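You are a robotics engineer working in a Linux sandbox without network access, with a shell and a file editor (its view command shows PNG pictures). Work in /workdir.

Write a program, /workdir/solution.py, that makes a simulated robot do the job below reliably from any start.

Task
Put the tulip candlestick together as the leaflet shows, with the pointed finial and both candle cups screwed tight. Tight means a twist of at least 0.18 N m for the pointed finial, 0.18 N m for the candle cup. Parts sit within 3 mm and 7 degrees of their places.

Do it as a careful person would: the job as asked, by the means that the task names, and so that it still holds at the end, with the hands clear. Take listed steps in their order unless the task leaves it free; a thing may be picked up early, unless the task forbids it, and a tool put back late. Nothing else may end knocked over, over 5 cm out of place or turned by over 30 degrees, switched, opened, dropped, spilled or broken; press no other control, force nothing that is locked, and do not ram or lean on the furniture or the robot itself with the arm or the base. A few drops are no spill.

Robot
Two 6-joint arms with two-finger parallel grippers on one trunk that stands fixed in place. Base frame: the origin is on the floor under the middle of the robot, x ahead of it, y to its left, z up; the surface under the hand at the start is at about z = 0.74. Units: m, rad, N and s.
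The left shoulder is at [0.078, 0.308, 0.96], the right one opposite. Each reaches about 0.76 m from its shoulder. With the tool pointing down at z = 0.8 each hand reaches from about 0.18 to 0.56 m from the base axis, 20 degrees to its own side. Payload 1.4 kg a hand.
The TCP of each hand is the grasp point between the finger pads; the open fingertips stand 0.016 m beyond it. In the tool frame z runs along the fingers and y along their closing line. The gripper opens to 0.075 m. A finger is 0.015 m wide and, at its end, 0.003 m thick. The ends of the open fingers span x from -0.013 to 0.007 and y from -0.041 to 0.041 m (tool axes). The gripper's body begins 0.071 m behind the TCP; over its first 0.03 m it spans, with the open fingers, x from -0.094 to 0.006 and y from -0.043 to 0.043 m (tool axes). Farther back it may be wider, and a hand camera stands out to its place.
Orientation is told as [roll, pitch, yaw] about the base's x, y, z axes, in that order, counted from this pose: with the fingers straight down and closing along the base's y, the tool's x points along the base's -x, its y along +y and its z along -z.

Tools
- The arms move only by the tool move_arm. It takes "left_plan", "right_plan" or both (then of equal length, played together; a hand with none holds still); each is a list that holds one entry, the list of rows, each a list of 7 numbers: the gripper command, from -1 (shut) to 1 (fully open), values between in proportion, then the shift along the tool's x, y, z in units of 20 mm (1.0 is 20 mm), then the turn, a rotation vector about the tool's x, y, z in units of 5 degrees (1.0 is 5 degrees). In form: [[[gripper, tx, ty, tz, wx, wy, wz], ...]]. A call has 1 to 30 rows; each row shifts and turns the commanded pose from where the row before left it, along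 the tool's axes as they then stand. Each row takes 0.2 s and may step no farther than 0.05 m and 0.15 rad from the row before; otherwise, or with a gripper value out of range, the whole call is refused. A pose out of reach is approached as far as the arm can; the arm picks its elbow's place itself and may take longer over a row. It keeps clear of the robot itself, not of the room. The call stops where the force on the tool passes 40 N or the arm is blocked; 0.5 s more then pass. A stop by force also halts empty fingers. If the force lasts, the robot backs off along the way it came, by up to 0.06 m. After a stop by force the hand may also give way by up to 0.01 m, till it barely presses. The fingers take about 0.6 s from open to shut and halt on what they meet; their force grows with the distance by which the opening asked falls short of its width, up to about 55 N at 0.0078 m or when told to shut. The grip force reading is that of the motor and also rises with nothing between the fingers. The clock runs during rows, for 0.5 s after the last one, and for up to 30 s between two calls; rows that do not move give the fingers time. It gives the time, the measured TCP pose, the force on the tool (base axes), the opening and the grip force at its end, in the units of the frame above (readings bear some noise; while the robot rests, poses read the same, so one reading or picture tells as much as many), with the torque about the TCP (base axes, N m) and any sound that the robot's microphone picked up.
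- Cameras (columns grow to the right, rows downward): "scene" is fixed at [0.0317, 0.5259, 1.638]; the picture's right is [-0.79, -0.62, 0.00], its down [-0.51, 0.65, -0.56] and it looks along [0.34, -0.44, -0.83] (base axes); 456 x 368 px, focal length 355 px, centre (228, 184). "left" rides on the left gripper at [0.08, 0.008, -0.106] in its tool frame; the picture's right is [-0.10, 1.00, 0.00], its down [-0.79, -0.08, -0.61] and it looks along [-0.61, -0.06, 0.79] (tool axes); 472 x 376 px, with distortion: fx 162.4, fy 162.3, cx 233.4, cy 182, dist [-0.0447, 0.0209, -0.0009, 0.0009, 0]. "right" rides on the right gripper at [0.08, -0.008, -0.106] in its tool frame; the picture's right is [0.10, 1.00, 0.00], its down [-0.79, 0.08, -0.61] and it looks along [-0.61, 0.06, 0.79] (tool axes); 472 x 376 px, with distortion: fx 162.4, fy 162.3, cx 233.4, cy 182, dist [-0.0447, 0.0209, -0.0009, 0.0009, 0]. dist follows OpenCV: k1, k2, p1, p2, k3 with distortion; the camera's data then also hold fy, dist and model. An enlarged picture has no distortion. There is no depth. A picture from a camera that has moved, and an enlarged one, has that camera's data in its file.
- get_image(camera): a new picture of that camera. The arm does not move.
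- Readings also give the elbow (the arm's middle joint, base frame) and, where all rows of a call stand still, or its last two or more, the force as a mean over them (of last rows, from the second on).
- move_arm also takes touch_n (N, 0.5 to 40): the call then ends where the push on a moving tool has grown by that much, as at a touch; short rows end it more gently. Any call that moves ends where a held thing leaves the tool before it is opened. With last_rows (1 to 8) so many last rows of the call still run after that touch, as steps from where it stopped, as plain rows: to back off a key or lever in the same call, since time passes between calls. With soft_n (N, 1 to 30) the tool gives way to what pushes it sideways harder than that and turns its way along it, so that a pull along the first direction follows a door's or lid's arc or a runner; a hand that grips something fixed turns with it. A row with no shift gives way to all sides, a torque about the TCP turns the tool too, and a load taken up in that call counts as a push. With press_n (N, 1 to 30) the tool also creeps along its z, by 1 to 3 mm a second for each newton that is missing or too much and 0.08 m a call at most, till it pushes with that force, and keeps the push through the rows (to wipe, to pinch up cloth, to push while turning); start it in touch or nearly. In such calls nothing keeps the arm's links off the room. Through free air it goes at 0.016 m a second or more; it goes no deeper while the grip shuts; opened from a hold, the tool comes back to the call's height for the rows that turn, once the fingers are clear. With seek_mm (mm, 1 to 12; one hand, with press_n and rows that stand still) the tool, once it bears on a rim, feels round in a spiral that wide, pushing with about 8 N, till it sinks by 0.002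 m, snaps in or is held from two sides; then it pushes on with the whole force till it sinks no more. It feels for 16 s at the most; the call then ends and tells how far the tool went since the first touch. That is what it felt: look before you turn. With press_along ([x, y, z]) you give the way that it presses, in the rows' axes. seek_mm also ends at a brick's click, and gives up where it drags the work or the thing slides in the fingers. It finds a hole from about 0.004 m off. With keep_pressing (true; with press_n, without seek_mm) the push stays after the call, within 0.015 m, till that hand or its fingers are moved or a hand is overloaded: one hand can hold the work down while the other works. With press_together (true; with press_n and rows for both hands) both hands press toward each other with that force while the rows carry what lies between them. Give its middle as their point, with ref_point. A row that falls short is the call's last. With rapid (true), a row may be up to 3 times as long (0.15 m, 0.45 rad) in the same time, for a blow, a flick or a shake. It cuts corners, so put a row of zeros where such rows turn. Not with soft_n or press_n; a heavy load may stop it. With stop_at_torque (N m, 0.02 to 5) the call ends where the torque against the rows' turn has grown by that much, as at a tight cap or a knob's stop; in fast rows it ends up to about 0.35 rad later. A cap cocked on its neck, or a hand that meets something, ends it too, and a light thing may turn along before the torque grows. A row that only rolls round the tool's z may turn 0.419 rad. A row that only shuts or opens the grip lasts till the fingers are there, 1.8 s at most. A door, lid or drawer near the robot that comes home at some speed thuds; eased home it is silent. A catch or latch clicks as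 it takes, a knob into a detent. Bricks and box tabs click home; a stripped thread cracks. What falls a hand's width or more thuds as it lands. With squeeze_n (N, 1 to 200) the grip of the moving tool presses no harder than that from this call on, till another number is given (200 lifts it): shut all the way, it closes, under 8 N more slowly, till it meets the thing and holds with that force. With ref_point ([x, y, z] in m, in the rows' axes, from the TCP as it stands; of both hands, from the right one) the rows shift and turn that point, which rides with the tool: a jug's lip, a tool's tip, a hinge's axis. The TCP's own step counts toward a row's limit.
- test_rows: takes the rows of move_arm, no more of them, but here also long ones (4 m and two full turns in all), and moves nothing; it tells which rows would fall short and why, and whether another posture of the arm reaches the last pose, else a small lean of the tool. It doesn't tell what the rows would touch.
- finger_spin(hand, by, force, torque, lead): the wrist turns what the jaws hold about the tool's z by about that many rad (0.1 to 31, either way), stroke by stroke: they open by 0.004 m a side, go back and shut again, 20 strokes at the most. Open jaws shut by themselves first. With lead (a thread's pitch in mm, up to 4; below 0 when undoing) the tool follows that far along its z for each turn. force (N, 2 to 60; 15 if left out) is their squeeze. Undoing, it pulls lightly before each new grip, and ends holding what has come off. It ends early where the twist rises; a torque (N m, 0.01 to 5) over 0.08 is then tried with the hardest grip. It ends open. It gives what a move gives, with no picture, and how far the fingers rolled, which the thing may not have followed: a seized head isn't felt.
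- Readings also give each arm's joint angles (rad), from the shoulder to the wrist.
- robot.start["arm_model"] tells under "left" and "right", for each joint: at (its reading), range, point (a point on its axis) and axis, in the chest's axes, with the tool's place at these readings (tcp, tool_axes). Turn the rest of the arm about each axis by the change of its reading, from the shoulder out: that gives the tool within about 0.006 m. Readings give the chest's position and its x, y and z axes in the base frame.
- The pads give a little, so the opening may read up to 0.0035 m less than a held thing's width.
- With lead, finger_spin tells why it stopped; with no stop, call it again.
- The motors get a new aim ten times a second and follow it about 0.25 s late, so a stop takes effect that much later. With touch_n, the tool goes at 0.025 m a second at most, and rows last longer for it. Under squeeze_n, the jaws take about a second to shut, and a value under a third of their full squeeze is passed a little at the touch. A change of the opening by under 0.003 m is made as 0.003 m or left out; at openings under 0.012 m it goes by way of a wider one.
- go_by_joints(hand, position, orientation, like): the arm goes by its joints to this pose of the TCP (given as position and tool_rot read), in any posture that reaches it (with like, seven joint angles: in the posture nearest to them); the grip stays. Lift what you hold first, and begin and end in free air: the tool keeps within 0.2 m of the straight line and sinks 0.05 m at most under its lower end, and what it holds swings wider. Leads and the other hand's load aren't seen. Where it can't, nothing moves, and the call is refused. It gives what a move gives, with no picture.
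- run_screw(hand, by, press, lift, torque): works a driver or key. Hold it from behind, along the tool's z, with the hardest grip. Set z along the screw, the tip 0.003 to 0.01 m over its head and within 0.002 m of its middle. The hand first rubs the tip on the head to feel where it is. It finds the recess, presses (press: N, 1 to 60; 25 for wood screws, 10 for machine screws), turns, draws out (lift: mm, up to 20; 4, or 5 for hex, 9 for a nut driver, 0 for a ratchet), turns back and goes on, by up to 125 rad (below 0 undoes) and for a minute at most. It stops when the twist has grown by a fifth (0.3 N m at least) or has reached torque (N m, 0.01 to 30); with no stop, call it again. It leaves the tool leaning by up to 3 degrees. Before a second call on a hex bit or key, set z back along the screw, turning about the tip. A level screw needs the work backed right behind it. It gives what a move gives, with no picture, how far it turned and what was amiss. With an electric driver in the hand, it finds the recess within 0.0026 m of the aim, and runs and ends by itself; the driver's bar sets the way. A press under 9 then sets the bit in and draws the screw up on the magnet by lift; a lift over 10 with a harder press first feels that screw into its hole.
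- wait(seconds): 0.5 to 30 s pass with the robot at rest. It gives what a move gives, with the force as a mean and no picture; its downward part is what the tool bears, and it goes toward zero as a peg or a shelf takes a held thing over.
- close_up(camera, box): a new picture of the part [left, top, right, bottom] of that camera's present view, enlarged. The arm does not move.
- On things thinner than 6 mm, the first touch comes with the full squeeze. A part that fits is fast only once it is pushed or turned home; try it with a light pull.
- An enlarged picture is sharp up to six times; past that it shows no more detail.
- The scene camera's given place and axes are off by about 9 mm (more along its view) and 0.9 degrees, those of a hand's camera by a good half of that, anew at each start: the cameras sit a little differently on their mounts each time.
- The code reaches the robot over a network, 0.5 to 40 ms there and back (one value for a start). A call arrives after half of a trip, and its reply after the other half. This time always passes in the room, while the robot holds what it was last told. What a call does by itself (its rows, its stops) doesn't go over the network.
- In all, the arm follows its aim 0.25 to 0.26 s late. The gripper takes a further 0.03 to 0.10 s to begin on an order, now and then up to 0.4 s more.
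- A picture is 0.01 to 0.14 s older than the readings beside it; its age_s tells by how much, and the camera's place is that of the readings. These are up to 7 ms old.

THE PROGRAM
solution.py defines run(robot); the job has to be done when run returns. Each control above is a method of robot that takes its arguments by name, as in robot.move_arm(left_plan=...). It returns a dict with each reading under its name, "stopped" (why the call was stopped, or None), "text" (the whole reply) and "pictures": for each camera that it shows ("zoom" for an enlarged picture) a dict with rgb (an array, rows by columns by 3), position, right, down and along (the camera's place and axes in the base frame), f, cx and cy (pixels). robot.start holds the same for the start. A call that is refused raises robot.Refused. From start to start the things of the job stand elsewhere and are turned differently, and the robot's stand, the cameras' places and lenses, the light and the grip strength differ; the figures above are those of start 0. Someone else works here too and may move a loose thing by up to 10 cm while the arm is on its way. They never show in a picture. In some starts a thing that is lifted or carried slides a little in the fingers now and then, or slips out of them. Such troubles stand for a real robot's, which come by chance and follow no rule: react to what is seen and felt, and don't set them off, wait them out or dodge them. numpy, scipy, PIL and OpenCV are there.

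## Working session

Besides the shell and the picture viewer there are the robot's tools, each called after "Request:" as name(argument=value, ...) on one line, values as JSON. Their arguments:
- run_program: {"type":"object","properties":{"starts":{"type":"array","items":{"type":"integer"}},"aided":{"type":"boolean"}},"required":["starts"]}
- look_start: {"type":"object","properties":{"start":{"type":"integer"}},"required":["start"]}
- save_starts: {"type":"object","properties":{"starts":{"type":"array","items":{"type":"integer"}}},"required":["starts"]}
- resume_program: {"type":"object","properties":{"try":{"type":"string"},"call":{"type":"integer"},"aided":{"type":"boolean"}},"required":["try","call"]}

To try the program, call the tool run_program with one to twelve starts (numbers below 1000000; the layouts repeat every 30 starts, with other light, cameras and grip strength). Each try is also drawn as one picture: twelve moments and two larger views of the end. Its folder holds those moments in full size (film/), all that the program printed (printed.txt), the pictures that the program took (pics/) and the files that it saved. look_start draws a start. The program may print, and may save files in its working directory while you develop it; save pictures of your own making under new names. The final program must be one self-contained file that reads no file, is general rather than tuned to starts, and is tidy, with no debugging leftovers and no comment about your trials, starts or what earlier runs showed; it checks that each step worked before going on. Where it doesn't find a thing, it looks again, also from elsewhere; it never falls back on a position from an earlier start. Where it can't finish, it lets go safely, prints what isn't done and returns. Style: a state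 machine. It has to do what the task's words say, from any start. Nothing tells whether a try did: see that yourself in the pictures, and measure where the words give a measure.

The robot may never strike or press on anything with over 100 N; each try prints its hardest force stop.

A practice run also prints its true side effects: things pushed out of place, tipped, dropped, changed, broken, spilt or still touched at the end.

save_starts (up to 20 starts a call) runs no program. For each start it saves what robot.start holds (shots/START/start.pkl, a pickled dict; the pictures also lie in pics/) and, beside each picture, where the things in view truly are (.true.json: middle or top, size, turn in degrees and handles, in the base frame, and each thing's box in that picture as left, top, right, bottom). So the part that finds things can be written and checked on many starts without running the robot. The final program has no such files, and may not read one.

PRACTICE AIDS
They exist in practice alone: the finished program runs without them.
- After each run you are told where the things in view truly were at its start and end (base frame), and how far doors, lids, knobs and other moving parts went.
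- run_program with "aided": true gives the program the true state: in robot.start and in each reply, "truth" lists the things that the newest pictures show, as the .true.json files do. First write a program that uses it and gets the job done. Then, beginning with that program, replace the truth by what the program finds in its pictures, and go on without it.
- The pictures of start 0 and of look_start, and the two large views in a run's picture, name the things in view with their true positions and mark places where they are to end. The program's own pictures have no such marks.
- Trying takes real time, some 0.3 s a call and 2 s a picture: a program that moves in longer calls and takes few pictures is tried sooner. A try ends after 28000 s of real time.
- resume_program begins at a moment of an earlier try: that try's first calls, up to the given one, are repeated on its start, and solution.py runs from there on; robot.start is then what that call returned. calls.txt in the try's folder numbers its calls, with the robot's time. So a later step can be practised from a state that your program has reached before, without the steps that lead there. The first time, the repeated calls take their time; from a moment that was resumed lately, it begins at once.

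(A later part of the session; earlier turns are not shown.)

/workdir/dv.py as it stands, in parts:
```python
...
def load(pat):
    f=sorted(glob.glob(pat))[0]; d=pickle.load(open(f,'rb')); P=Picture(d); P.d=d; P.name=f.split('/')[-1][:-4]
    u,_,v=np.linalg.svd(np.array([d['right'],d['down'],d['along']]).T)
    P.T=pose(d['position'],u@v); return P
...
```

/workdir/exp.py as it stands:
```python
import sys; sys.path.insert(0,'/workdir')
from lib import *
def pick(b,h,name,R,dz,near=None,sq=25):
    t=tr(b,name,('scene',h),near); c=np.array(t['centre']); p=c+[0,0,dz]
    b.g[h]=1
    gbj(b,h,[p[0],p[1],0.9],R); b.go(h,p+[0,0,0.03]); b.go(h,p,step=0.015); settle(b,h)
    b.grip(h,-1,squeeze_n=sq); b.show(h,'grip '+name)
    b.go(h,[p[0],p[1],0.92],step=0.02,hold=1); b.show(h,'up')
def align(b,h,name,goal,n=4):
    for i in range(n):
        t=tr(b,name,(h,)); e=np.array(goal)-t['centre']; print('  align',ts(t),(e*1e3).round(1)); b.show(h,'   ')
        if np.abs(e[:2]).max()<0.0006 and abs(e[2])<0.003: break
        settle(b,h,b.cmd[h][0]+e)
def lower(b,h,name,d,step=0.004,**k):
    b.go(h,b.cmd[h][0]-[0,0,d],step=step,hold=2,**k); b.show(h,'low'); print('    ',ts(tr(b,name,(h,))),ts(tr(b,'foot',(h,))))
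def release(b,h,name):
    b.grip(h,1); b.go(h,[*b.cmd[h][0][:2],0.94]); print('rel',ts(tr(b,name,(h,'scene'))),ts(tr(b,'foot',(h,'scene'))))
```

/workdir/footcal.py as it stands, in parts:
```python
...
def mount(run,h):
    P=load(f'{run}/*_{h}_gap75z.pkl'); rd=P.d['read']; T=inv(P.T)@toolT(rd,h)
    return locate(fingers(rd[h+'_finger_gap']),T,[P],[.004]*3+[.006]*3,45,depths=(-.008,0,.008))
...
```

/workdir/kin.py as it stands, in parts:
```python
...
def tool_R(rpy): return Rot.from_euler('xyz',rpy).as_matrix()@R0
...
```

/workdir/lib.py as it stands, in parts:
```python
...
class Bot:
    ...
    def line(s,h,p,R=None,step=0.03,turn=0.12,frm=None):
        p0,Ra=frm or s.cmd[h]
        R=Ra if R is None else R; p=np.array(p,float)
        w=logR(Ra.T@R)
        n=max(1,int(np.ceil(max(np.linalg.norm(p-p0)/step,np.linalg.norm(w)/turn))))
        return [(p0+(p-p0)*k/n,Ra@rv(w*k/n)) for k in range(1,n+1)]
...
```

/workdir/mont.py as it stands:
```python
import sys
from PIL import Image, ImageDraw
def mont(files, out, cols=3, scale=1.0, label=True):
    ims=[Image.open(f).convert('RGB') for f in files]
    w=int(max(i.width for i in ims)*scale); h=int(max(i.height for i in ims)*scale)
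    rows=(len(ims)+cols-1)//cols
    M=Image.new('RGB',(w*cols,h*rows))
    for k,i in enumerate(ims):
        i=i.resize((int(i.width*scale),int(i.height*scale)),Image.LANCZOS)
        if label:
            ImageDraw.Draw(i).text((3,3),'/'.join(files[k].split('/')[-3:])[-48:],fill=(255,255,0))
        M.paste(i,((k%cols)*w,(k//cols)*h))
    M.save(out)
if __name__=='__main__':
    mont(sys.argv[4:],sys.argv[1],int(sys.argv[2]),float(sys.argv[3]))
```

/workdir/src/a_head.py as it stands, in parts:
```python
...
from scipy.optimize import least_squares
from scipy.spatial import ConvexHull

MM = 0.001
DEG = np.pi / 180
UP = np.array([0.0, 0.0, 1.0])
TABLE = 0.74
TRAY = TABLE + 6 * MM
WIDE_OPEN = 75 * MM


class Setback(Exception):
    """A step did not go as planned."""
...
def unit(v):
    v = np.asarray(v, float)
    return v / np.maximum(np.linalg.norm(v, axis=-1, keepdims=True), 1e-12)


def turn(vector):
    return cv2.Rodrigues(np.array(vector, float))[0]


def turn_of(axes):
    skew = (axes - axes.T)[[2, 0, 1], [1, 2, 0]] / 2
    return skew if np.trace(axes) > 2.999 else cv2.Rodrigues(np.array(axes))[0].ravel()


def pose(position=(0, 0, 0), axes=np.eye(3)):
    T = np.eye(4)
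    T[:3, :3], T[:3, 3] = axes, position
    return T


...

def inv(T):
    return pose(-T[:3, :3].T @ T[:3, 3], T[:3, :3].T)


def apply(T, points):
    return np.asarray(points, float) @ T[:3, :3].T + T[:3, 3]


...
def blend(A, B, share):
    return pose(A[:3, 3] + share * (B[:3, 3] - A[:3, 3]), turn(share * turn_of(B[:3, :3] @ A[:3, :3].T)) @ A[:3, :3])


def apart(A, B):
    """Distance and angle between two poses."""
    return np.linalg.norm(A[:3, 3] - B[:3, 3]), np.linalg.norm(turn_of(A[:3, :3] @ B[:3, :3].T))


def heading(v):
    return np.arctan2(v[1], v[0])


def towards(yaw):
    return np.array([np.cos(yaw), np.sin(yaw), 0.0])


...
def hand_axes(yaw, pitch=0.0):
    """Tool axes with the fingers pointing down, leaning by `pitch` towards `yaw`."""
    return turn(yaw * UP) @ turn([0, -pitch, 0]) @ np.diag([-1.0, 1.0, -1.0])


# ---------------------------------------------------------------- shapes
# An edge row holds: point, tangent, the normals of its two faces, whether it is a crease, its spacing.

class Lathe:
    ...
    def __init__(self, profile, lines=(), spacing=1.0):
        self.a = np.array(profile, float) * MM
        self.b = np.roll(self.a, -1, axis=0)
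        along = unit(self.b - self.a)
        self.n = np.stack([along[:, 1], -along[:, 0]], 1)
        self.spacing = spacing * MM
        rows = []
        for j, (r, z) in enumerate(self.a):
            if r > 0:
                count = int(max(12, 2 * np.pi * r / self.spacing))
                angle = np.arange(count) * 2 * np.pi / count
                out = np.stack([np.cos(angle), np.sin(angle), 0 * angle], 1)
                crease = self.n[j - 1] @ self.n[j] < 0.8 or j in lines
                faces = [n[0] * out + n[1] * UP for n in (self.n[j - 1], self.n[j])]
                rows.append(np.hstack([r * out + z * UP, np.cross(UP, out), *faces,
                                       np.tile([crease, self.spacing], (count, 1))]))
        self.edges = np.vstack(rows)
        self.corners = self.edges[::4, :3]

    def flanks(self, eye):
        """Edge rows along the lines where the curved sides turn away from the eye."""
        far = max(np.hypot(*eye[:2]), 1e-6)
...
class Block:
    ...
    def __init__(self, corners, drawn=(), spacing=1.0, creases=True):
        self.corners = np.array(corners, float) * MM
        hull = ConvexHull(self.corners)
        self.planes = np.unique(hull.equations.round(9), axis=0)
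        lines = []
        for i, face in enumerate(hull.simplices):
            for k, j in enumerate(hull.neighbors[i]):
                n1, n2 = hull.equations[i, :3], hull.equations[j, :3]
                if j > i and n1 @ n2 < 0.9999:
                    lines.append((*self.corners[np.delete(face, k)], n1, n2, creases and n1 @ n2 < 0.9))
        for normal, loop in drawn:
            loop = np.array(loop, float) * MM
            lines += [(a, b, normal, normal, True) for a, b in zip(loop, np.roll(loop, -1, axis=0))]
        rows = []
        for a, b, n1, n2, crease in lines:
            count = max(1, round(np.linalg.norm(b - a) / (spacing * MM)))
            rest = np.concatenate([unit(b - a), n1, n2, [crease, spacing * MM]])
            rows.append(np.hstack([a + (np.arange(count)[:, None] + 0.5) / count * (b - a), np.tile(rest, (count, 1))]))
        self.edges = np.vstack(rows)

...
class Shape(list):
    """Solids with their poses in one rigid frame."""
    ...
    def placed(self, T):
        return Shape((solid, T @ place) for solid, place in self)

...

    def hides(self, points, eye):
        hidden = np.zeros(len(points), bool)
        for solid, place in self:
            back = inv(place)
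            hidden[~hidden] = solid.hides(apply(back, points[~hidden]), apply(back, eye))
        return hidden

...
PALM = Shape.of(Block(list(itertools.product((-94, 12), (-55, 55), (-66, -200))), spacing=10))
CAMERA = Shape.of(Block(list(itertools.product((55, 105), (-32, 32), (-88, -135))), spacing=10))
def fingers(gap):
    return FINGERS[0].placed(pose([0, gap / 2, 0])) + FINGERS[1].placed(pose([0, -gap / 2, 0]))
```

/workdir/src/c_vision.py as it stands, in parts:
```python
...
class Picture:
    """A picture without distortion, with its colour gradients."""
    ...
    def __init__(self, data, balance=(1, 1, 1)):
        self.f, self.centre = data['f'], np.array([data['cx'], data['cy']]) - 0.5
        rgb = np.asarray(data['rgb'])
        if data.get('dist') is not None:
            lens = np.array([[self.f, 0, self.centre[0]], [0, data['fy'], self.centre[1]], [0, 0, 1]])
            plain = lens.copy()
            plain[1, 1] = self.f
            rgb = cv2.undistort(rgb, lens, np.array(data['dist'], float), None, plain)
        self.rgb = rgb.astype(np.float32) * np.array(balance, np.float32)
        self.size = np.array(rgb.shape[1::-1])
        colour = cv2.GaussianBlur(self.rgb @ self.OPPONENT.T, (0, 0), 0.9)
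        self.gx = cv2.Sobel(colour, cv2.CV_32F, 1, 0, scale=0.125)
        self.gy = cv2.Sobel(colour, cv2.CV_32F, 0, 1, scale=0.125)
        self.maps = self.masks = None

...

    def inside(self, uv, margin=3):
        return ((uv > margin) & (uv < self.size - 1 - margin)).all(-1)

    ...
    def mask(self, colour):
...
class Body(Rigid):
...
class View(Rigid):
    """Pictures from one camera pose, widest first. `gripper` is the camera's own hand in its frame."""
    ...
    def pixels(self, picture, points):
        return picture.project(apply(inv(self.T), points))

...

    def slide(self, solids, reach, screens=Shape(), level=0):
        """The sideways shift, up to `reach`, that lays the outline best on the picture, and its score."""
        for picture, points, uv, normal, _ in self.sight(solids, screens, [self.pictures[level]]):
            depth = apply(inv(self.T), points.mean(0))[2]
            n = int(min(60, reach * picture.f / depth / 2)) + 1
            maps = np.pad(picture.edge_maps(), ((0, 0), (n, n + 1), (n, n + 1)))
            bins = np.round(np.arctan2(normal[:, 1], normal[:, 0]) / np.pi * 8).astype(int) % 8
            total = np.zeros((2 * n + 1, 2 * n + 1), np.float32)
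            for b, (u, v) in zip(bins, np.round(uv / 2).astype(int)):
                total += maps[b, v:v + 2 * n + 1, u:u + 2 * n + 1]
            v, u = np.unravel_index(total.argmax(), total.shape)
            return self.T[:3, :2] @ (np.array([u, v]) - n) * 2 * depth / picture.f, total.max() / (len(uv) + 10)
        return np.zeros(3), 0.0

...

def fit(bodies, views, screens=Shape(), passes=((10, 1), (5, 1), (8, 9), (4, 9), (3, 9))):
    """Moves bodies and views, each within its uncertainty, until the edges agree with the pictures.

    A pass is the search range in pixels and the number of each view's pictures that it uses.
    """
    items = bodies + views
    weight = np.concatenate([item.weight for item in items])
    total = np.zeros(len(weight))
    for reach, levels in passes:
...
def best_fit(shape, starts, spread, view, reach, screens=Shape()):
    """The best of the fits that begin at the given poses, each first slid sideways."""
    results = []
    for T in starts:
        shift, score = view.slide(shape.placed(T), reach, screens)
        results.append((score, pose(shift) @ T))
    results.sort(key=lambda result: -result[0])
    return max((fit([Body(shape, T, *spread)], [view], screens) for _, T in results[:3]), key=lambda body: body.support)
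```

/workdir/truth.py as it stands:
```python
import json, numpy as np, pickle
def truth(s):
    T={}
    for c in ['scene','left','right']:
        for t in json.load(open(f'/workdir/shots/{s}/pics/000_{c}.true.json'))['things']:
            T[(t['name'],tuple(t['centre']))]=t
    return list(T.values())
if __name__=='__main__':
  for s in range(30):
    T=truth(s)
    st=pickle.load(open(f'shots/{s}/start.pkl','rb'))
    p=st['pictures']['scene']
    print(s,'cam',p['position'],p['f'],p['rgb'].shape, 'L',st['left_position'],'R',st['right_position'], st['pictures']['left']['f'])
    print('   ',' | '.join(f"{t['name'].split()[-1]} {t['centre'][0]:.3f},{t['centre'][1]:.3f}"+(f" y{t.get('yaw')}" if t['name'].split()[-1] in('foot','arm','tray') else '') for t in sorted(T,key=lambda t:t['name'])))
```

View /workdir/start0/pics/000_scene.png

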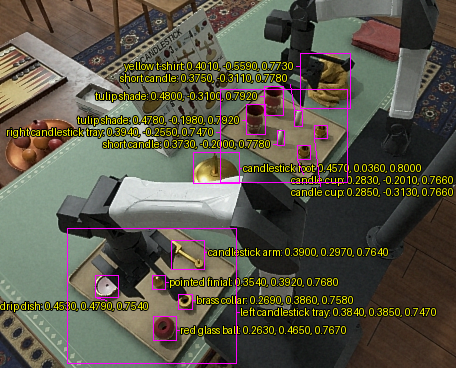

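```bash
cd /workdir; python3 - <<'E'
from truth import truth
import pickle
for s in range(0,30,2):
    T=truth(s); st=pickle.load(open(f'shots/{s}/start.pkl','rb'))
    print(s,'L',[round(x,2) for x in st['left_position']],'R',[round(x,2) for x in st['right_position']],' '.join(f"{t['name'].split()[-1][:3]} {t['centre'][0]*100:.0f},{t['centre'][1]*100:.0f}"+(f" y{t.get('yaw'):.0f}" if t['name'].split()[-1] in('foot','arm') else '') for t in sorted(T,key=lambda t:t['name']) if t['name'].split()[-1] not in ('tray','t-shirt')))
E
python3 mont.py tmp/a.png 3 1 shots/3/pics/000_scene.png shots/3/pics/000_left.png shots/3/pics/000_right.png shots/17/pics/000_scene.png shots/17/pics/000_left.png shots/17/pics/000_right.png; ls runs/015_start0 | grep pkl | tr '\n' ' '; cat solution.py
```

```text
0 L [0.29, 0.42, 0.96] R [0.32, -0.23, 0.96] col 27,39 cup 28,-20 cup 28,-31 arm 39,30 y4 foo 46,4 y-79 dis 45,48 dis 49,40 fin 35,39 bal 26,46 can 37,-20 can 38,-31 sha 48,-20 sha 48,-31
2 L [0.28, 0.43, 0.96] R [0.33, -0.21, 0.96] col 25,39 cup 27,-21 cup 27,-32 arm 38,31 y10 foo 49,9 y-90 dis 42,50 dis 47,42 fin 33,40 bal 24,47 can 36,-20 can 36,-32 sha 46,-20 sha 47,-31
4 L [0.28, 0.43, 1.02] R [0.35, -0.24, 0.96] col 28,37 cup 28,-21 cup 28,-32 arm 40,28 y8 foo 48,9 y-70 dis 46,47 dis 50,39 fin 36,38 bal 27,44 can 37,-20 can 38,-31 sha 47,-19 sha 48,-30
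6 L [0.3, 0.4, 0.96] R [0.29, -0.27, 0.96] col 32,35 cup 29,-26 cup 29,-37 arm 42,24 y-7 foo 51,-1 y-69 dis 52,41 dis 54,32 fin 40,34 bal 33,43 can 38,-26 can 38,-38 sha 48,-27 sha 48,-38
8 L [0.29, 0.43, 0.96] R [0.23, -0.5, 0.99] col 36,37 cup 39,-20 cup 37,-30 arm 47,27 y-3 foo 57,3 y-62 dis 55,44 dis 58,35 fin 44,36 bal 36,45 can 48,-21 can 46,-32 sha 58,-23 sha 56,-34
10 L [0.28, 0.43, 0.96] R [0.28, -0.18, 1.01] col 37,36 cup 34,-20 cup 35,-32 arm 51,30 y18 foo 57,4 y-93 dis 52,49 dis 58,42 fin 45,38 bal 34,44 can 43,-20 can 44,-32 sha 54,-20 sha 54,-31
12 L [0.29, 0.43, 0.96] R [0.33, -0.22, 0.96] col 27,38 cup 28,-23 cup 28,-34 arm 38,27 y-4 foo 47,7 y-75 dis 46,44 dis 49,36 fin 35,37 bal 28,46 can 37,-22 can 37,-34 sha 47,-22 sha 48,-33
14 L [0.29, 0.43, 0.99] R [0.32, -0.23, 0.96] col 35,39 cup 37,-21 cup 37,-32 arm 46,30 y1 foo 57,4 y-98 dis 54,47 dis 57,39 fin 43,39 bal 35,47 can 46,-21 can 46,-32 sha 57,-21 sha 57,-32
16 L [0.3, 0.41, 0.96] R [0.31, -0.25, 0.96] col 38,34 cup 38,-26 cup 37,-37 arm 47,23 y-9 foo 57,-1 y-120 dis 58,39 dis 59,30 fin 46,33 bal 39,42 can 47,-27 can 46,-38 sha 58,-28 sha 56,-39
18 L [0.29, 0.43, 0.98] R [0.23, -0.49, 1.01] col 38,40 cup 34,-23 cup 34,-34 arm 50,31 y1 foo 59,5 y-116 dis 57,49 dis 60,40 fin 46,41 bal 38,48 can 43,-23 can 43,-34 sha 53,-23 sha 53,-34
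20 L [0.28, 0.43, 0.96] R [0.32, -0.23, 0.96] col 36,38 cup 34,-22 cup 35,-33 arm 45,26 y-9 foo 59,5 y-109 dis 56,43 dis 57,34 fin 44,37 bal 37,46 can 43,-21 can 44,-32 sha 54,-21 sha 54,-32
22 L [0.29, 0.43, 0.96] R [0.34, -0.19, 0.96] col 30,35 cup 29,-23 cup 30,-34 arm 43,27 y9 foo 54,6 y-113 dis 48,46 dis 52,38 fin 39,36 bal 29,43 can 38,-22 can 39,-33 sha 49,-21 sha 50,-32
24 L [0.3, 0.41, 0.96] R [0.32, -0.24, 0.99] col 32,34 cup 32,-26 cup 31,-37 arm 43,24 y-2 foo 53,2 y-122 dis 51,41 dis 54,33 fin 41,34 bal 32,42 can 41,-26 can 40,-37 sha 51,-26 sha 51,-38
26 L [0.29, 0.41, 1.0] R [0.32, -0.23, 1.02] col 35,34 cup 34,-25 cup 33,-36 arm 45,23 y-7 foo 60,4 y-110 dis 55,40 dis 57,31 fin 43,33 bal 36,42 can 43,-25 can 42,-36 sha 53,-26 sha 53,-37
28 L [0.29, 0.42, 0.99] R [0.37, -0.25, 0.96] col 30,38 cup 33,-21 cup 32,-32 arm 42,29 y4 foo 51,4 y-69 dis 49,47 dis 52,39 fin 39,38 bal 30,46 can 42,-22 can 41,-33 sha 52,-22 sha 52,-33
v001_left_gap75.pkl v002_left_gap75z.pkl v003_left_gap50.pkl v004_left_gap50z.pkl v005_left_gap28.pkl v006_left_gap28z.pkl v007_left_gap10.pkl v008_left_gap10z.pkl v009_left_gap0.pkl v010_left_gap0z.pkl v011_right_grip-45.pkl v012_right_grip-45z.pkl v013_right_grip-135.pkl v014_right_grip-135z.pkl v015_right_grip45.pkl v016_right_grip45z.pkl v017_right_grip0.pkl v018_right_grip0z.pkl v019_right_gap75.pkl v020_right_gap75z.pkl v021_right_gap50.pkl v022_right_gap50z.pkl v023_right_gap28.pkl v024_right_gap28z.pkl v025_right_gap10.pkl v026_right_gap10z.pkl v027_right_gap0.pkl v028_right_gap0z.pkl v029_left_grip-45.pkl v030_left_grip-45z.pkl v031_left_grip-135.pkl v032_left_grip-135z.pkl v033_left_grip45.pkl v034_left_grip45z.pkl v035_left_grip0.pkl v036_left_grip0z.pkl v037_left_foot.pkl v038_left_footz.pkl v039_left_foot.pkl v040_left_footz.pkl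 v041_left_foot.pkl v042_left_footz.pkl v043_left_foot.pkl v044_left_footz.pkl v045_left_foot.pkl v046_left_footz.pkl v047_left_foot.pkl v048_left_footz.pkl v049_left_foot.pkl v050_left_footz.pkl v051_left_foot.pkl v052_left_footz.pkl v053_left_foot.pkl v054_left_footz.pkl v055_left_ball.pkl v056_left_ballz.pkl v057_left_ball.pkl v058_left_ballz.pkl v059_left_ball.pkl v060_left_ballz.pkl v061_left_ball.pkl v062_left_ballz.pkl v063_right_foot.pkl v064_right_footz.pkl v065_right_foot.pkl v066_right_footz.pkl v067_right_foot.pkl v068_right_footz.pkl v069_right_foot.pkl v070_right_footz.pkl v071_right_foot.pkl v072_right_footz.pkl v073_right_foot.pkl v074_right_footz.pkl v075_right_foot.pkl v076_right_footz.pkl v077_right_foot.pkl v078_right_footz.pkl v079_right_foot.pkl v080_right_footz.pkl v081_right_cup.pkl v082_right_cupz.pkl v083_right_cup.pkl v084_right_cupz.pkl v085_right_cup.pkl v086_right_cupz.pkl v087_right_cup.pkl v088_right_cupz.pkl import sys; sys.path.insert(0,'/workdir')
from exp import *
def roll(b,h,p,a0,a1,g,rate=10,**k):
    n=int(np.ceil(abs(a1-a0)/rate)); return b.play(h,[(p,down(a)) for a in np.linspace(a0,a1,n+1)[1:]],g,**k)
def ex(r): return [l for l in extra(r) if 'allow' not in l]
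def run(robot):
    tolog()
    b=Bot(robot); h='left'
    F=np.array([0.354,0.023,0.74]); B=bearing(h,F); name='finial'
    p=np.array([0.352,0.022,0.875])
    gbj(b,h,p+[0,0,0.05],down(B+20))
    for sq in (15,30,40,200):
        b.grip(h,gap(0.05)); b.go(h,p,down(B+20)); settle(b,h,amp=0.02,n=8)
        b.grip(h,-1,squeeze_n=sq); b.show(h,f'grip {sq}'); a=B+20
        for j in range(5):
            q0=b.K[h].ik(p,down(a-6),b.q(h))[0]
            r=roll(b,h,p,a,a-6,-1,rate=3); a-=6; r=b.note(robot.wait(seconds=0.5)); print('   ',r[h+'_moment'],r[h+'_mean force'],np.degrees(q0-b.q(h)).round(1),ex(r),tr(b,name,(h,'right'))['yaw'],ts(tr(b,'foot',(h,'right'))))
        b.grip(h,gap(0.05)); print('open',tr(b,name,(h,'right'))['yaw'],tr(b,'arm',(h,'right'))['yaw'])
    b.grip(h,1); b.go(h,p+[0,0,0.05])
```

View /workdir/tmp/a.png

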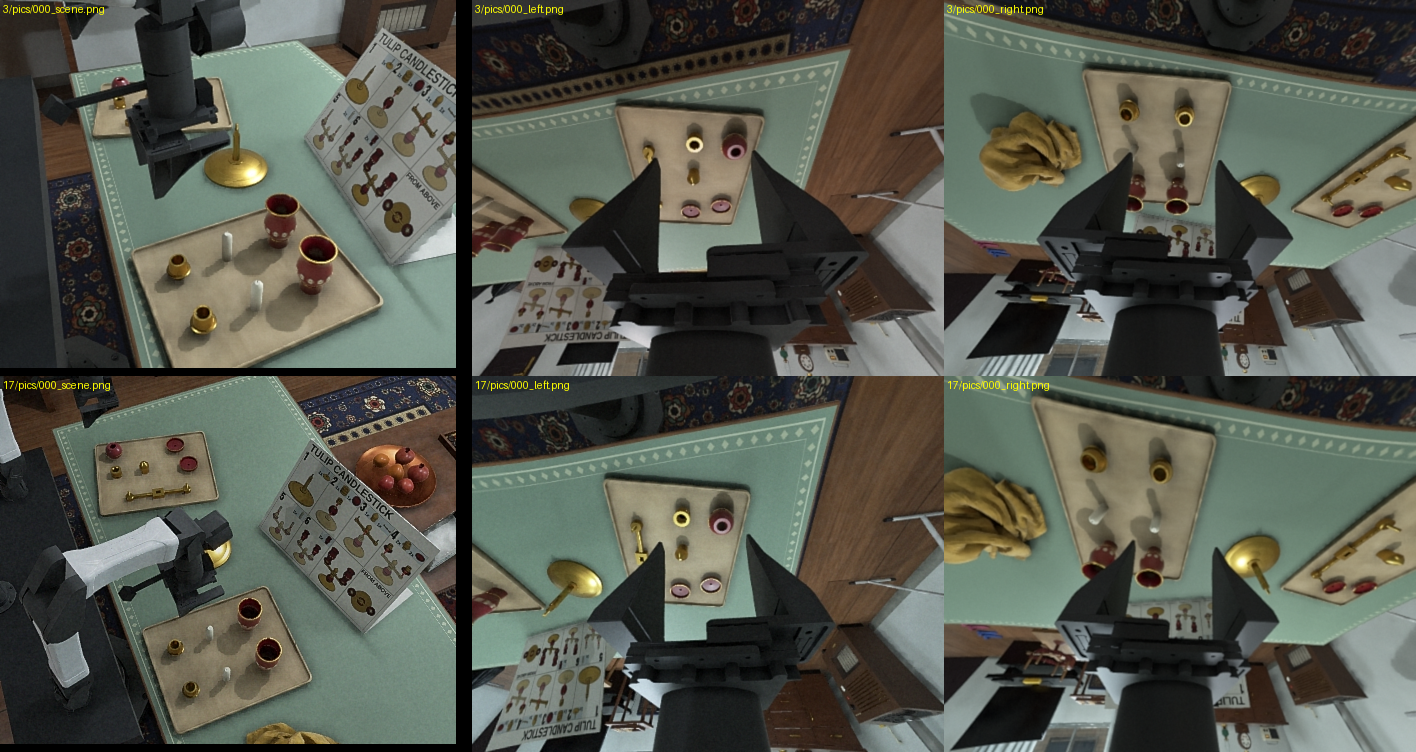

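```bash
cd /workdir; df -h . | tail -1; python3 - <<'E'
import re
p='src/a_head.py'; s=open(p).read()
s=s.replace("from scipy.spatial import ConvexHull\n","from scipy.spatial import ConvexHull, cKDTree\n")
s=s.replace('''def inv(T):''','''def squared(axes):
    u, _, v = np.linalg.svd(np.array(axes, float).T)
    return u @ v


def inv(T):''')
s=s.replace('''# ---------------------------------------------------------------- shapes
''','''def thinned(points, spacing):
    return points[np.sort(np.unique(np.round(points / spacing), axis=0, return_index=True)[1])]


# ---------------------------------------------------------------- shapes
# A solid has corners, a skin of points all over it, and edges.
''')
s=s.replace('''        self.corners = self.edges[::4, :3]
''','''        self.corners = self.edges[::4, :3]
        rz = np.linspace(self.a, self.b, 12).reshape(-1, 2)
        self.skin = thinned(np.vstack([rz[:, :1] * towards(a) + rz[:, 1:] * UP for a in np.arange(48) * np.pi / 24]), 6 * MM)
''')
s=s.replace('''        self.planes = np.unique(hull.equations.round(9), axis=0)
''','''        self.planes = np.unique(hull.equations.round(9), axis=0)
        shares = np.array([(i, j, 24 - i - j) for i in range(25) for j in range(25 - i)]) / 24
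        self.skin = thinned(np.vstack([self.corners, *shares @ self.corners[hull.simplices]]), (5 + spacing) * MM)
''')
s=s.replace('''    def hides(self, points, eye):
        hidden = np.zeros(len(points), bool)
''','''    def skin(self):
        return np.vstack([apply(place, solid.skin) for solid, place in self])

    def hides(self, points, eye):
        hidden = np.zeros(len(points), bool)
''')
open(p,'w').write(s)
E
cat > src/d_arm.py <<'E'
# ---------------------------------------------------------------- the arms

class Chain:
    """The six joints of an arm as the robot believes them to be."""
    JOINTS = [0, 1, 3, 4, 5, 6]

    def __init__(self, start, side):
        model = start['arm_model'][side]
        chest = pose(start['chest position'], squared(start['chest axes']))
        self.rest, self.range, points, axes = [np.array(model[key])[self.JOINTS] for key in ('at', 'range', 'point', 'axis')]
        self.points, self.axes = apply(chest, points), unit(axes @ chest[:3, :3].T)
        self.tool = chest @ pose(model['tcp'], squared(model['tool_axes']))

    def walk(self, q):
        R, t, axes, points = np.eye(3), np.zeros(3), [], []
        for point, axis, angle in zip(self.points, self.axes, q - self.rest):
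            axes.append(R @ axis)
            points.append(R @ point + t)
            R = R @ turn(axis * angle)
            t = points[-1] - R @ point
        return pose(t, R) @ self.tool, np.array(axes), np.array(points)

    def forward(self, q):
        return self.walk(q)[0]

    def solve(self, T, q):
        """The joint angles near `q` that come closest to T, and by how much they miss it."""
        for _ in range(25):
            now, axes, points = self.walk(q)
            miss = np.concatenate([T[:3, 3] - now[:3, 3], turn_of(T[:3, :3] @ now[:3, :3].T)])
            if np.abs(miss).max() < 2e-5:
                break
            J = np.hstack([np.cross(axes, now[:3, 3] - points), axes]).T
            step = np.linalg.solve(J.T @ J + 1e-4 * np.eye(6), J.T @ miss)
            q = np.clip(q + step * min(1, 0.5 / np.abs(step).max()), *self.range.T)
        return q, np.abs(miss).max()


@dataclass(eq=False)
class Thing:
    """A part with its pose: in the base frame, or in the tool frame while a hand holds it."""
    kind: Kind
    T: np.ndarray

    def solids(self):
        return self.kind.shape.placed(self.T)


class Arm:
    """Moves one arm to true poses. `error` holds its joints' offsets and the shift of its base."""
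    SHAKE = np.array([0.6, 1, -1, 1, 1, 1])
    MARGIN = np.array([[0.05, 0.05, 0.3, 0.04, 0.05, 0.05], [-0.05, -0.05, -0.04, -0.04, -0.05, -0.05]])

    def __init__(self, robot, side):
        self.robot, self.side = robot, side
        self.chain = Chain(robot.start, side)
        self.error, self.droop, self.balance = np.zeros(9), np.zeros(6), np.ones(3)
        self.opening, self.load, self.q = WIDE_OPEN, None, self.chain.rest
        self.command = self.read(robot.start)
        self.goal = self.aim = self.q
        self.mount = self.given_mount = inv(self.command) @ self.camera_of(robot.start['pictures'][side])

    # -------- where the hand is

    def read(self, reply):
        self.gap, self.moment = reply[self.side + '_finger_gap'], np.array(reply[self.side + '_moment'])
        roll, pitch, yaw = reply[self.side + '_tool_rot']
        reported = pose(reply[self.side + '_position'], hand_axes(yaw, -pitch) @ turn([-roll, 0, 0]))
        self.q = self.chain.solve(reported, np.array(reply[self.side + '_joint angles'])[Chain.JOINTS])[0]
        return reported

    def true(self, q, error=None):
        error = self.error if error is None else error
        return pose(error[6:]) @ self.chain.forward(q + error[:6])

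    @property
    def T(self):
        return self.true(self.q)

    @property
    def shoulder(self):
        return self.chain.points[0] + self.error[6:]

    def bearing(self, point):
        return heading(point - self.shoulder)

    def distance(self, point):
        return np.hypot(*(point - self.shoulder)[:2])

    def solve(self, T, near=None):
        """The joint readings that bring the hand to T, or None."""
        q, miss = self.chain.solve(pose(-self.error[6:]) @ T, self.chain.rest if near is None else near + self.error[:6])
        low, high = self.chain.range.T + self.MARGIN
        q = q - self.error[:6]
        return q if miss < 1e-4 and (q > low).all() and (q < high).all() else None

    def reaches(self, *poses):
        return all(self.solve(T) is not None for T in poses)

    def hand(self, gap=None):
        return fingers(self.gap if gap is None else gap) + PALM

    def bulk(self, gap=None):
        """Points all over the hand and its load, in the tool frame."""
        return (self.hand(gap) + CAMERA + (self.load.solids() if self.load else Shape())).skin()

    # -------- moving

    def play(self, aims, **options):
        """Sends the joints through the given aims, a row for each."""
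        for first in range(0, len(aims), 30):
            rows, command = [], self.command
            for aim in aims[first:first + 30]:
                step = inv(command) @ self.chain.forward(aim)
                command = command @ step
                rows.append([2 * self.opening / WIDE_OPEN - 1, *step[:3, 3] / 0.02, *turn_of(step[:3, :3]) / (5 * DEG)])
            reply = self.robot.move_arm(**{self.side + '_plan': [np.array(rows).tolist()]}, **options)
            reported = self.read(reply)
            self.command, self.aim = self.chain.forward(aim), aim
            if reply['stopped']:
                self.command, self.goal, self.aim, self.droop = reported, self.q, self.q, np.zeros(6)
                raise Setback(f'the {self.side} arm was stopped: {reply["stopped"]}')

    def between(self, start, end, stride=35 * MM, swing=0.125):
        far, angle = apart(self.chain.forward(start), self.chain.forward(end))
        count = int(max(far / stride, angle / swing, np.abs(end - start).max() / 0.15)) + 1
        return list(np.linspace(start, end, count + 1)[1:])

    def follow(self, path, shake=0.0, fade=0, **options):
        """Follows joint angles. Shaking the joints, less and less for `fade` more rows, frees them of friction."""
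        path = path + [path[-1]] * fade
        sizes = shake * np.minimum(1, np.arange(len(path))[::-1] / max(fade, 1)) * (-1) ** np.arange(len(path))
        aims = [q + self.droop + size * self.SHAKE for q, size in zip(path, sizes)]
        self.goal = path[-1]
        self.play([aim for a, b in zip([self.aim] + aims, aims) for aim in self.between(a, b, 48 * MM, 0.146)], **options)

    def trace(self, poses):
        path = [self.goal]
        for T in poses:
            path.append(self.solve(T, path[-1]))
            if path[-1] is None:
                raise Setback(f'the {self.side} arm cannot reach that far')
        return path[1:]

    def glide(self, T, stride=15 * MM, shake=0.0, fade=0):
        """Moves the hand in a straight line."""
        start = self.true(self.goal)
        far, angle = apart(start, T)
        count = int(max(far / stride, angle / 0.08)) + 1
        self.follow(self.trace([blend(start, T, (i + 1) / count) for i in range(count)]), shake, fade)

    def settle(self, T, within=1 * MM, shake=0.022, tries=3):
        """Brings the free hand to rest at T and learns how far the joints droop there."""
        for _ in range(tries):
            self.glide(T, shake=shake, fade=9)
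            self.droop = self.aim - self.q
            if apart(self.T, T)[0] < within:
                break

    def fingers_to(self, opening, squeeze=200):
        self.opening = min(opening, WIDE_OPEN)
        self.play([self.aim], squeeze_n=squeeze)

    def raised(self, q, bulk, floor):
        """A posture near q with all of the hand above `floor`, drawn in towards the shoulder where it must be."""
        T = self.true(q)
        lift = max(0, floor - apply(T, bulk)[:, 2].min()) * UP
        options = (self.solve(pose(lift - back * towards(self.bearing(T[:3, 3]))) @ T, q) for back in np.arange(0, 0.25, 0.02))
        return next((option for option in options if option is not None), q)

    def travel(self, T, scenery):
        """Takes the hand to T by the lowest way that keeps clear of the scenery."""
        goal, bulk = self.solve(T), self.bulk()
        if goal is None:
            raise Setback(f'the {self.side} arm cannot reach that far')
        ends = [self.true(self.goal), T]
        rooms = np.array([scenery.room(apply(end, bulk)) for end in ends])
        short = np.hypot(*(ends[0] - T)[:2, 3]) < 0.06
        ways = []
        for floor in [0] * int(short) + [0.865, 0.9, 0.94, 0.98, 1.01]:
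            corners = [self.goal, self.raised(self.goal, bulk, floor), self.raised(goal, bulk, floor), goal]
            path = [q for a, b in zip(corners, corners[1:]) for q in self.between(a, b)]
            spare = min(scenery.room(apply(via, bulk)) - min(25 * MM, *rooms + [0.25 * apart(via, end)[0] for end in ends])
                        for via in map(self.true, path))
            ways.append((spare, path))
            if spare > -2 * MM:
                break
        spare, path = max(ways, key=lambda way: way[0])
        if spare < -15 * MM:
            raise Setback(f'the {self.side} arm has no free way')
        self.follow(path)

    # -------- looking

    @staticmethod
    def camera_of(data):
        return pose(data['position'], squared([data['right'], data['down'], data['along']]))

    def look(self, *targets):
        """A view with the whole picture and an enlarged one for each set of points."""
        data = self.robot.get_image(camera=self.side)['pictures'][self.side]
        self.q = self.chain.solve(self.camera_of(data) @ inv(self.given_mount), self.q)[0]
        view = View(self.T @ self.mount, [Picture(data, self.balance)], self.hand().placed(inv(self.mount)))
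        for points in targets:
            view = self.enlarge(view, points)
        return view

    def enlarge(self, view, points):
        whole = view.pictures[0]
        uv = whole.distorted(view.pixels(whole, points).clip(0, whole.size))
        half = whole.size / 2 * np.clip(((np.ptp(uv, axis=0) + 8) / whole.size).max(), 1 / 6, 1)
        middle = np.clip((uv.min(0) + uv.max(0)) / 2, half, whole.size - half)
        box = np.concatenate([middle - half, middle + half]).clip(0).tolist()
        data = self.robot.close_up(camera=self.side, box=box)['pictures']['zoom']
        return View(view.T, view.pictures + [Picture(data, self.balance)], view.gripper)

    def tune_camera(self):
        """Sets the white balance by the table's cloth and finds the camera's true mount from the fingers."""
        picture = self.look().pictures[0]
        cloth = picture.rgb[picture.mask('green') > 0]
        if len(cloth) > 1000:
            self.balance = self.balance * CLOTH / np.median(cloth, axis=0)
        shape, T = fingers(self.gap), self.T
        view = self.look(apply(T, [(x, y, z) for x, z in ((0.01, 0.03), (-0.03, -0.02)) for y in (-0.06, 0.06)]))
        view.gripper = Shape()
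        starts = [pose(shift * view.T[:3, 2]) @ T for shift in (-6 * MM, 0, 6 * MM)]
        seen = best_fit(shape, starts, (4, 4, 0.35, 0.35), view, 16 * MM)
        if seen.support < 0.35:
            raise Setback(f'the {self.side} camera does not show the fingers')
        self.mount = inv(seen.T) @ view.T

    def aimed(self, point, yaw, slope, distance, offset=18 * DEG):
        """The hand's pose for seeing `point` along `yaw`, `slope` down from level, `offset` beside the fingers' line."""
        axes = hand_axes(yaw, np.pi / 2 - slope - offset)
        eye = point - distance * (np.cos(slope) * towards(yaw) - np.sin(slope) * UP)
        return pose(eye - axes @ self.mount[:3, 3], axes)


class Scenery:
    """What a hand has to keep clear of: the given points, the table and the robot's trunk."""

    def __init__(self, *clouds):
        self.tree = cKDTree(np.vstack([np.zeros((1, 3)), *clouds]))

    def room(self, points):
        trunk = np.maximum(points[:, 0] - 0.115, points[:, 2] - 0.93).min()
        return min(self.tree.query(points, distance_upper_bound=0.08)[0].min(), 0.08, points[:, 2].min() - TABLE, trunk)
E
python3 - <<'E'
p='/workdir/src/c_vision.py'; s=open(p).read()
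s=s.replace('''        rgb = np.asarray(data['rgb'])
        if data.get('dist') is not None:
''','''        rgb, self.dist = np.asarray(data['rgb']), data.get('dist')
        if self.dist is not None:
''').replace("np.array(data['dist'], float)","np.array(self.dist, float)")
s=s.replace('''    def inside(self, uv, margin=3):''','''    def distorted(self, uv):
        square = (((uv - self.centre) / self.f) ** 2).sum(-1, keepdims=True)
        return self.centre + 0.5 + (uv - self.centre) * (1 + self.dist[0] * square + self.dist[1] * square ** 2)

    def inside(self, uv, margin=3):''')
s=s.replace('''    def slide(self, solids, reach, screens=Shape(), level=0):''','''    def slide(self, solids, reach, screens=Shape()):''').replace("[self.pictures[level]]","self.pictures[-1:]")
s=s.replace('''    return max((fit([Body(shape, T, *spread)], [view], screens) for _, T in results[:3]), key=lambda body: body.support)''','''    bodies = [fit([Body(shape, T, *spread)], [view], screens, FINE) for _, T in results[:3]]
    return max(bodies, key=lambda body: body.support)''')
s=s.replace('''def fit(bodies, views, screens=Shape(), passes=((10, 1), (5, 1), (8, 9), (4, 9), (3, 9))):''','''FINE = (10, 9), (6, 9), (4, 9), (3, 9)
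COARSE = (5, 1), (3, 1), *FINE


def fit(bodies, views, screens=Shape(), passes=COARSE):''')
open(p,'w').write(s)
p='/workdir/src/a_head.py'; s=open(p).read()
s=s.replace("WIDE_OPEN = 75 * MM\n","CLOTH = np.array([108.0, 130.0, 115.0])\nWIDE_OPEN = 75 * MM\n")
open(p,'w').write(s)
E
cat > build.sh <<'E'
#!/bin/bash
cd /workdir; python3 - <<'P'
import glob
open('main.py','w').write('\n\n\n'.join(open(f).read().strip('\n') for f in sorted(glob.glob('src/*.py')))+'\n')
P
python3 -c "import main" 
E
chmod +x build.sh; ./build.sh; python3 - <<'E'
import sys,time; sys.path.insert(0,'/workdir')
t=time.time()
from main import *
print('import',time.time()-t)
import pickle
from kin import tool_R
class R: start=pickle.load(open('/workdir/shots/0/start.pkl','rb'))
a=Arm(R,'left')
r=(0.3,0.2,0.5); print(np.abs(tool_R(r)-hand_axes(r[2],-r[1])@turn([-r[0],0,0])).max())
print(a.q-a.chain.rest, a.mount.round(4), len(a.bulk()), len(STEM.skin()))
t=time.time(); a.solve(pose([0.4,0,0.9],hand_axes(-0.7,0.2))); print(time.time()-t)
t=time.time(); a.solve(pose([0.9,0,0.9],hand_axes(-0.7,0.2))); print(time.time()-t)
for z in (0.878,0.893):
  for r in (0.36,0.38,0.40,0.42,0.44):
    ok=[d for d in range(-120,121,4) if a.reaches(pose(a.shoulder*[1,1,0]+r*towards(-0.7)+z*UP,hand_axes(-0.7+d*DEG)))]
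    print(z,r,ok[:1],ok[-1:],len(ok))
E
```

```text
/dev/vda        252G  1.9G   80G   3% /
import 0.42478203773498535
1.1102230246251565e-16
[ 0.00041512  0.00023653 -0.00051049  0.0009588   0.0005077   0.00062849] [[-0.0969 -0.7856 -0.6112  0.0794]
 [ 0.9953 -0.0765 -0.0595  0.0076]
 [-0.     -0.614   0.7893 -0.1056]
 [ 0.      0.      0.      1.    ]] 986 1019
0.0014073848724365234
0.00370025634765625
0.878 0.36 [-120] [120] 61
0.878 0.38 [-120] [120] 61
0.878 0.4 [-120] [120] 61
0.878 0.42 [-120] [120] 61
0.878 0.44 [-120] [120] 61
0.893 0.36 [-120] [120] 61
0.893 0.38 [-120] [120] 61
0.893 0.4 [-120] [120] 61
0.893 0.42 [-120] [120] 61
0.893 0.44 [-120] [120] 61
```

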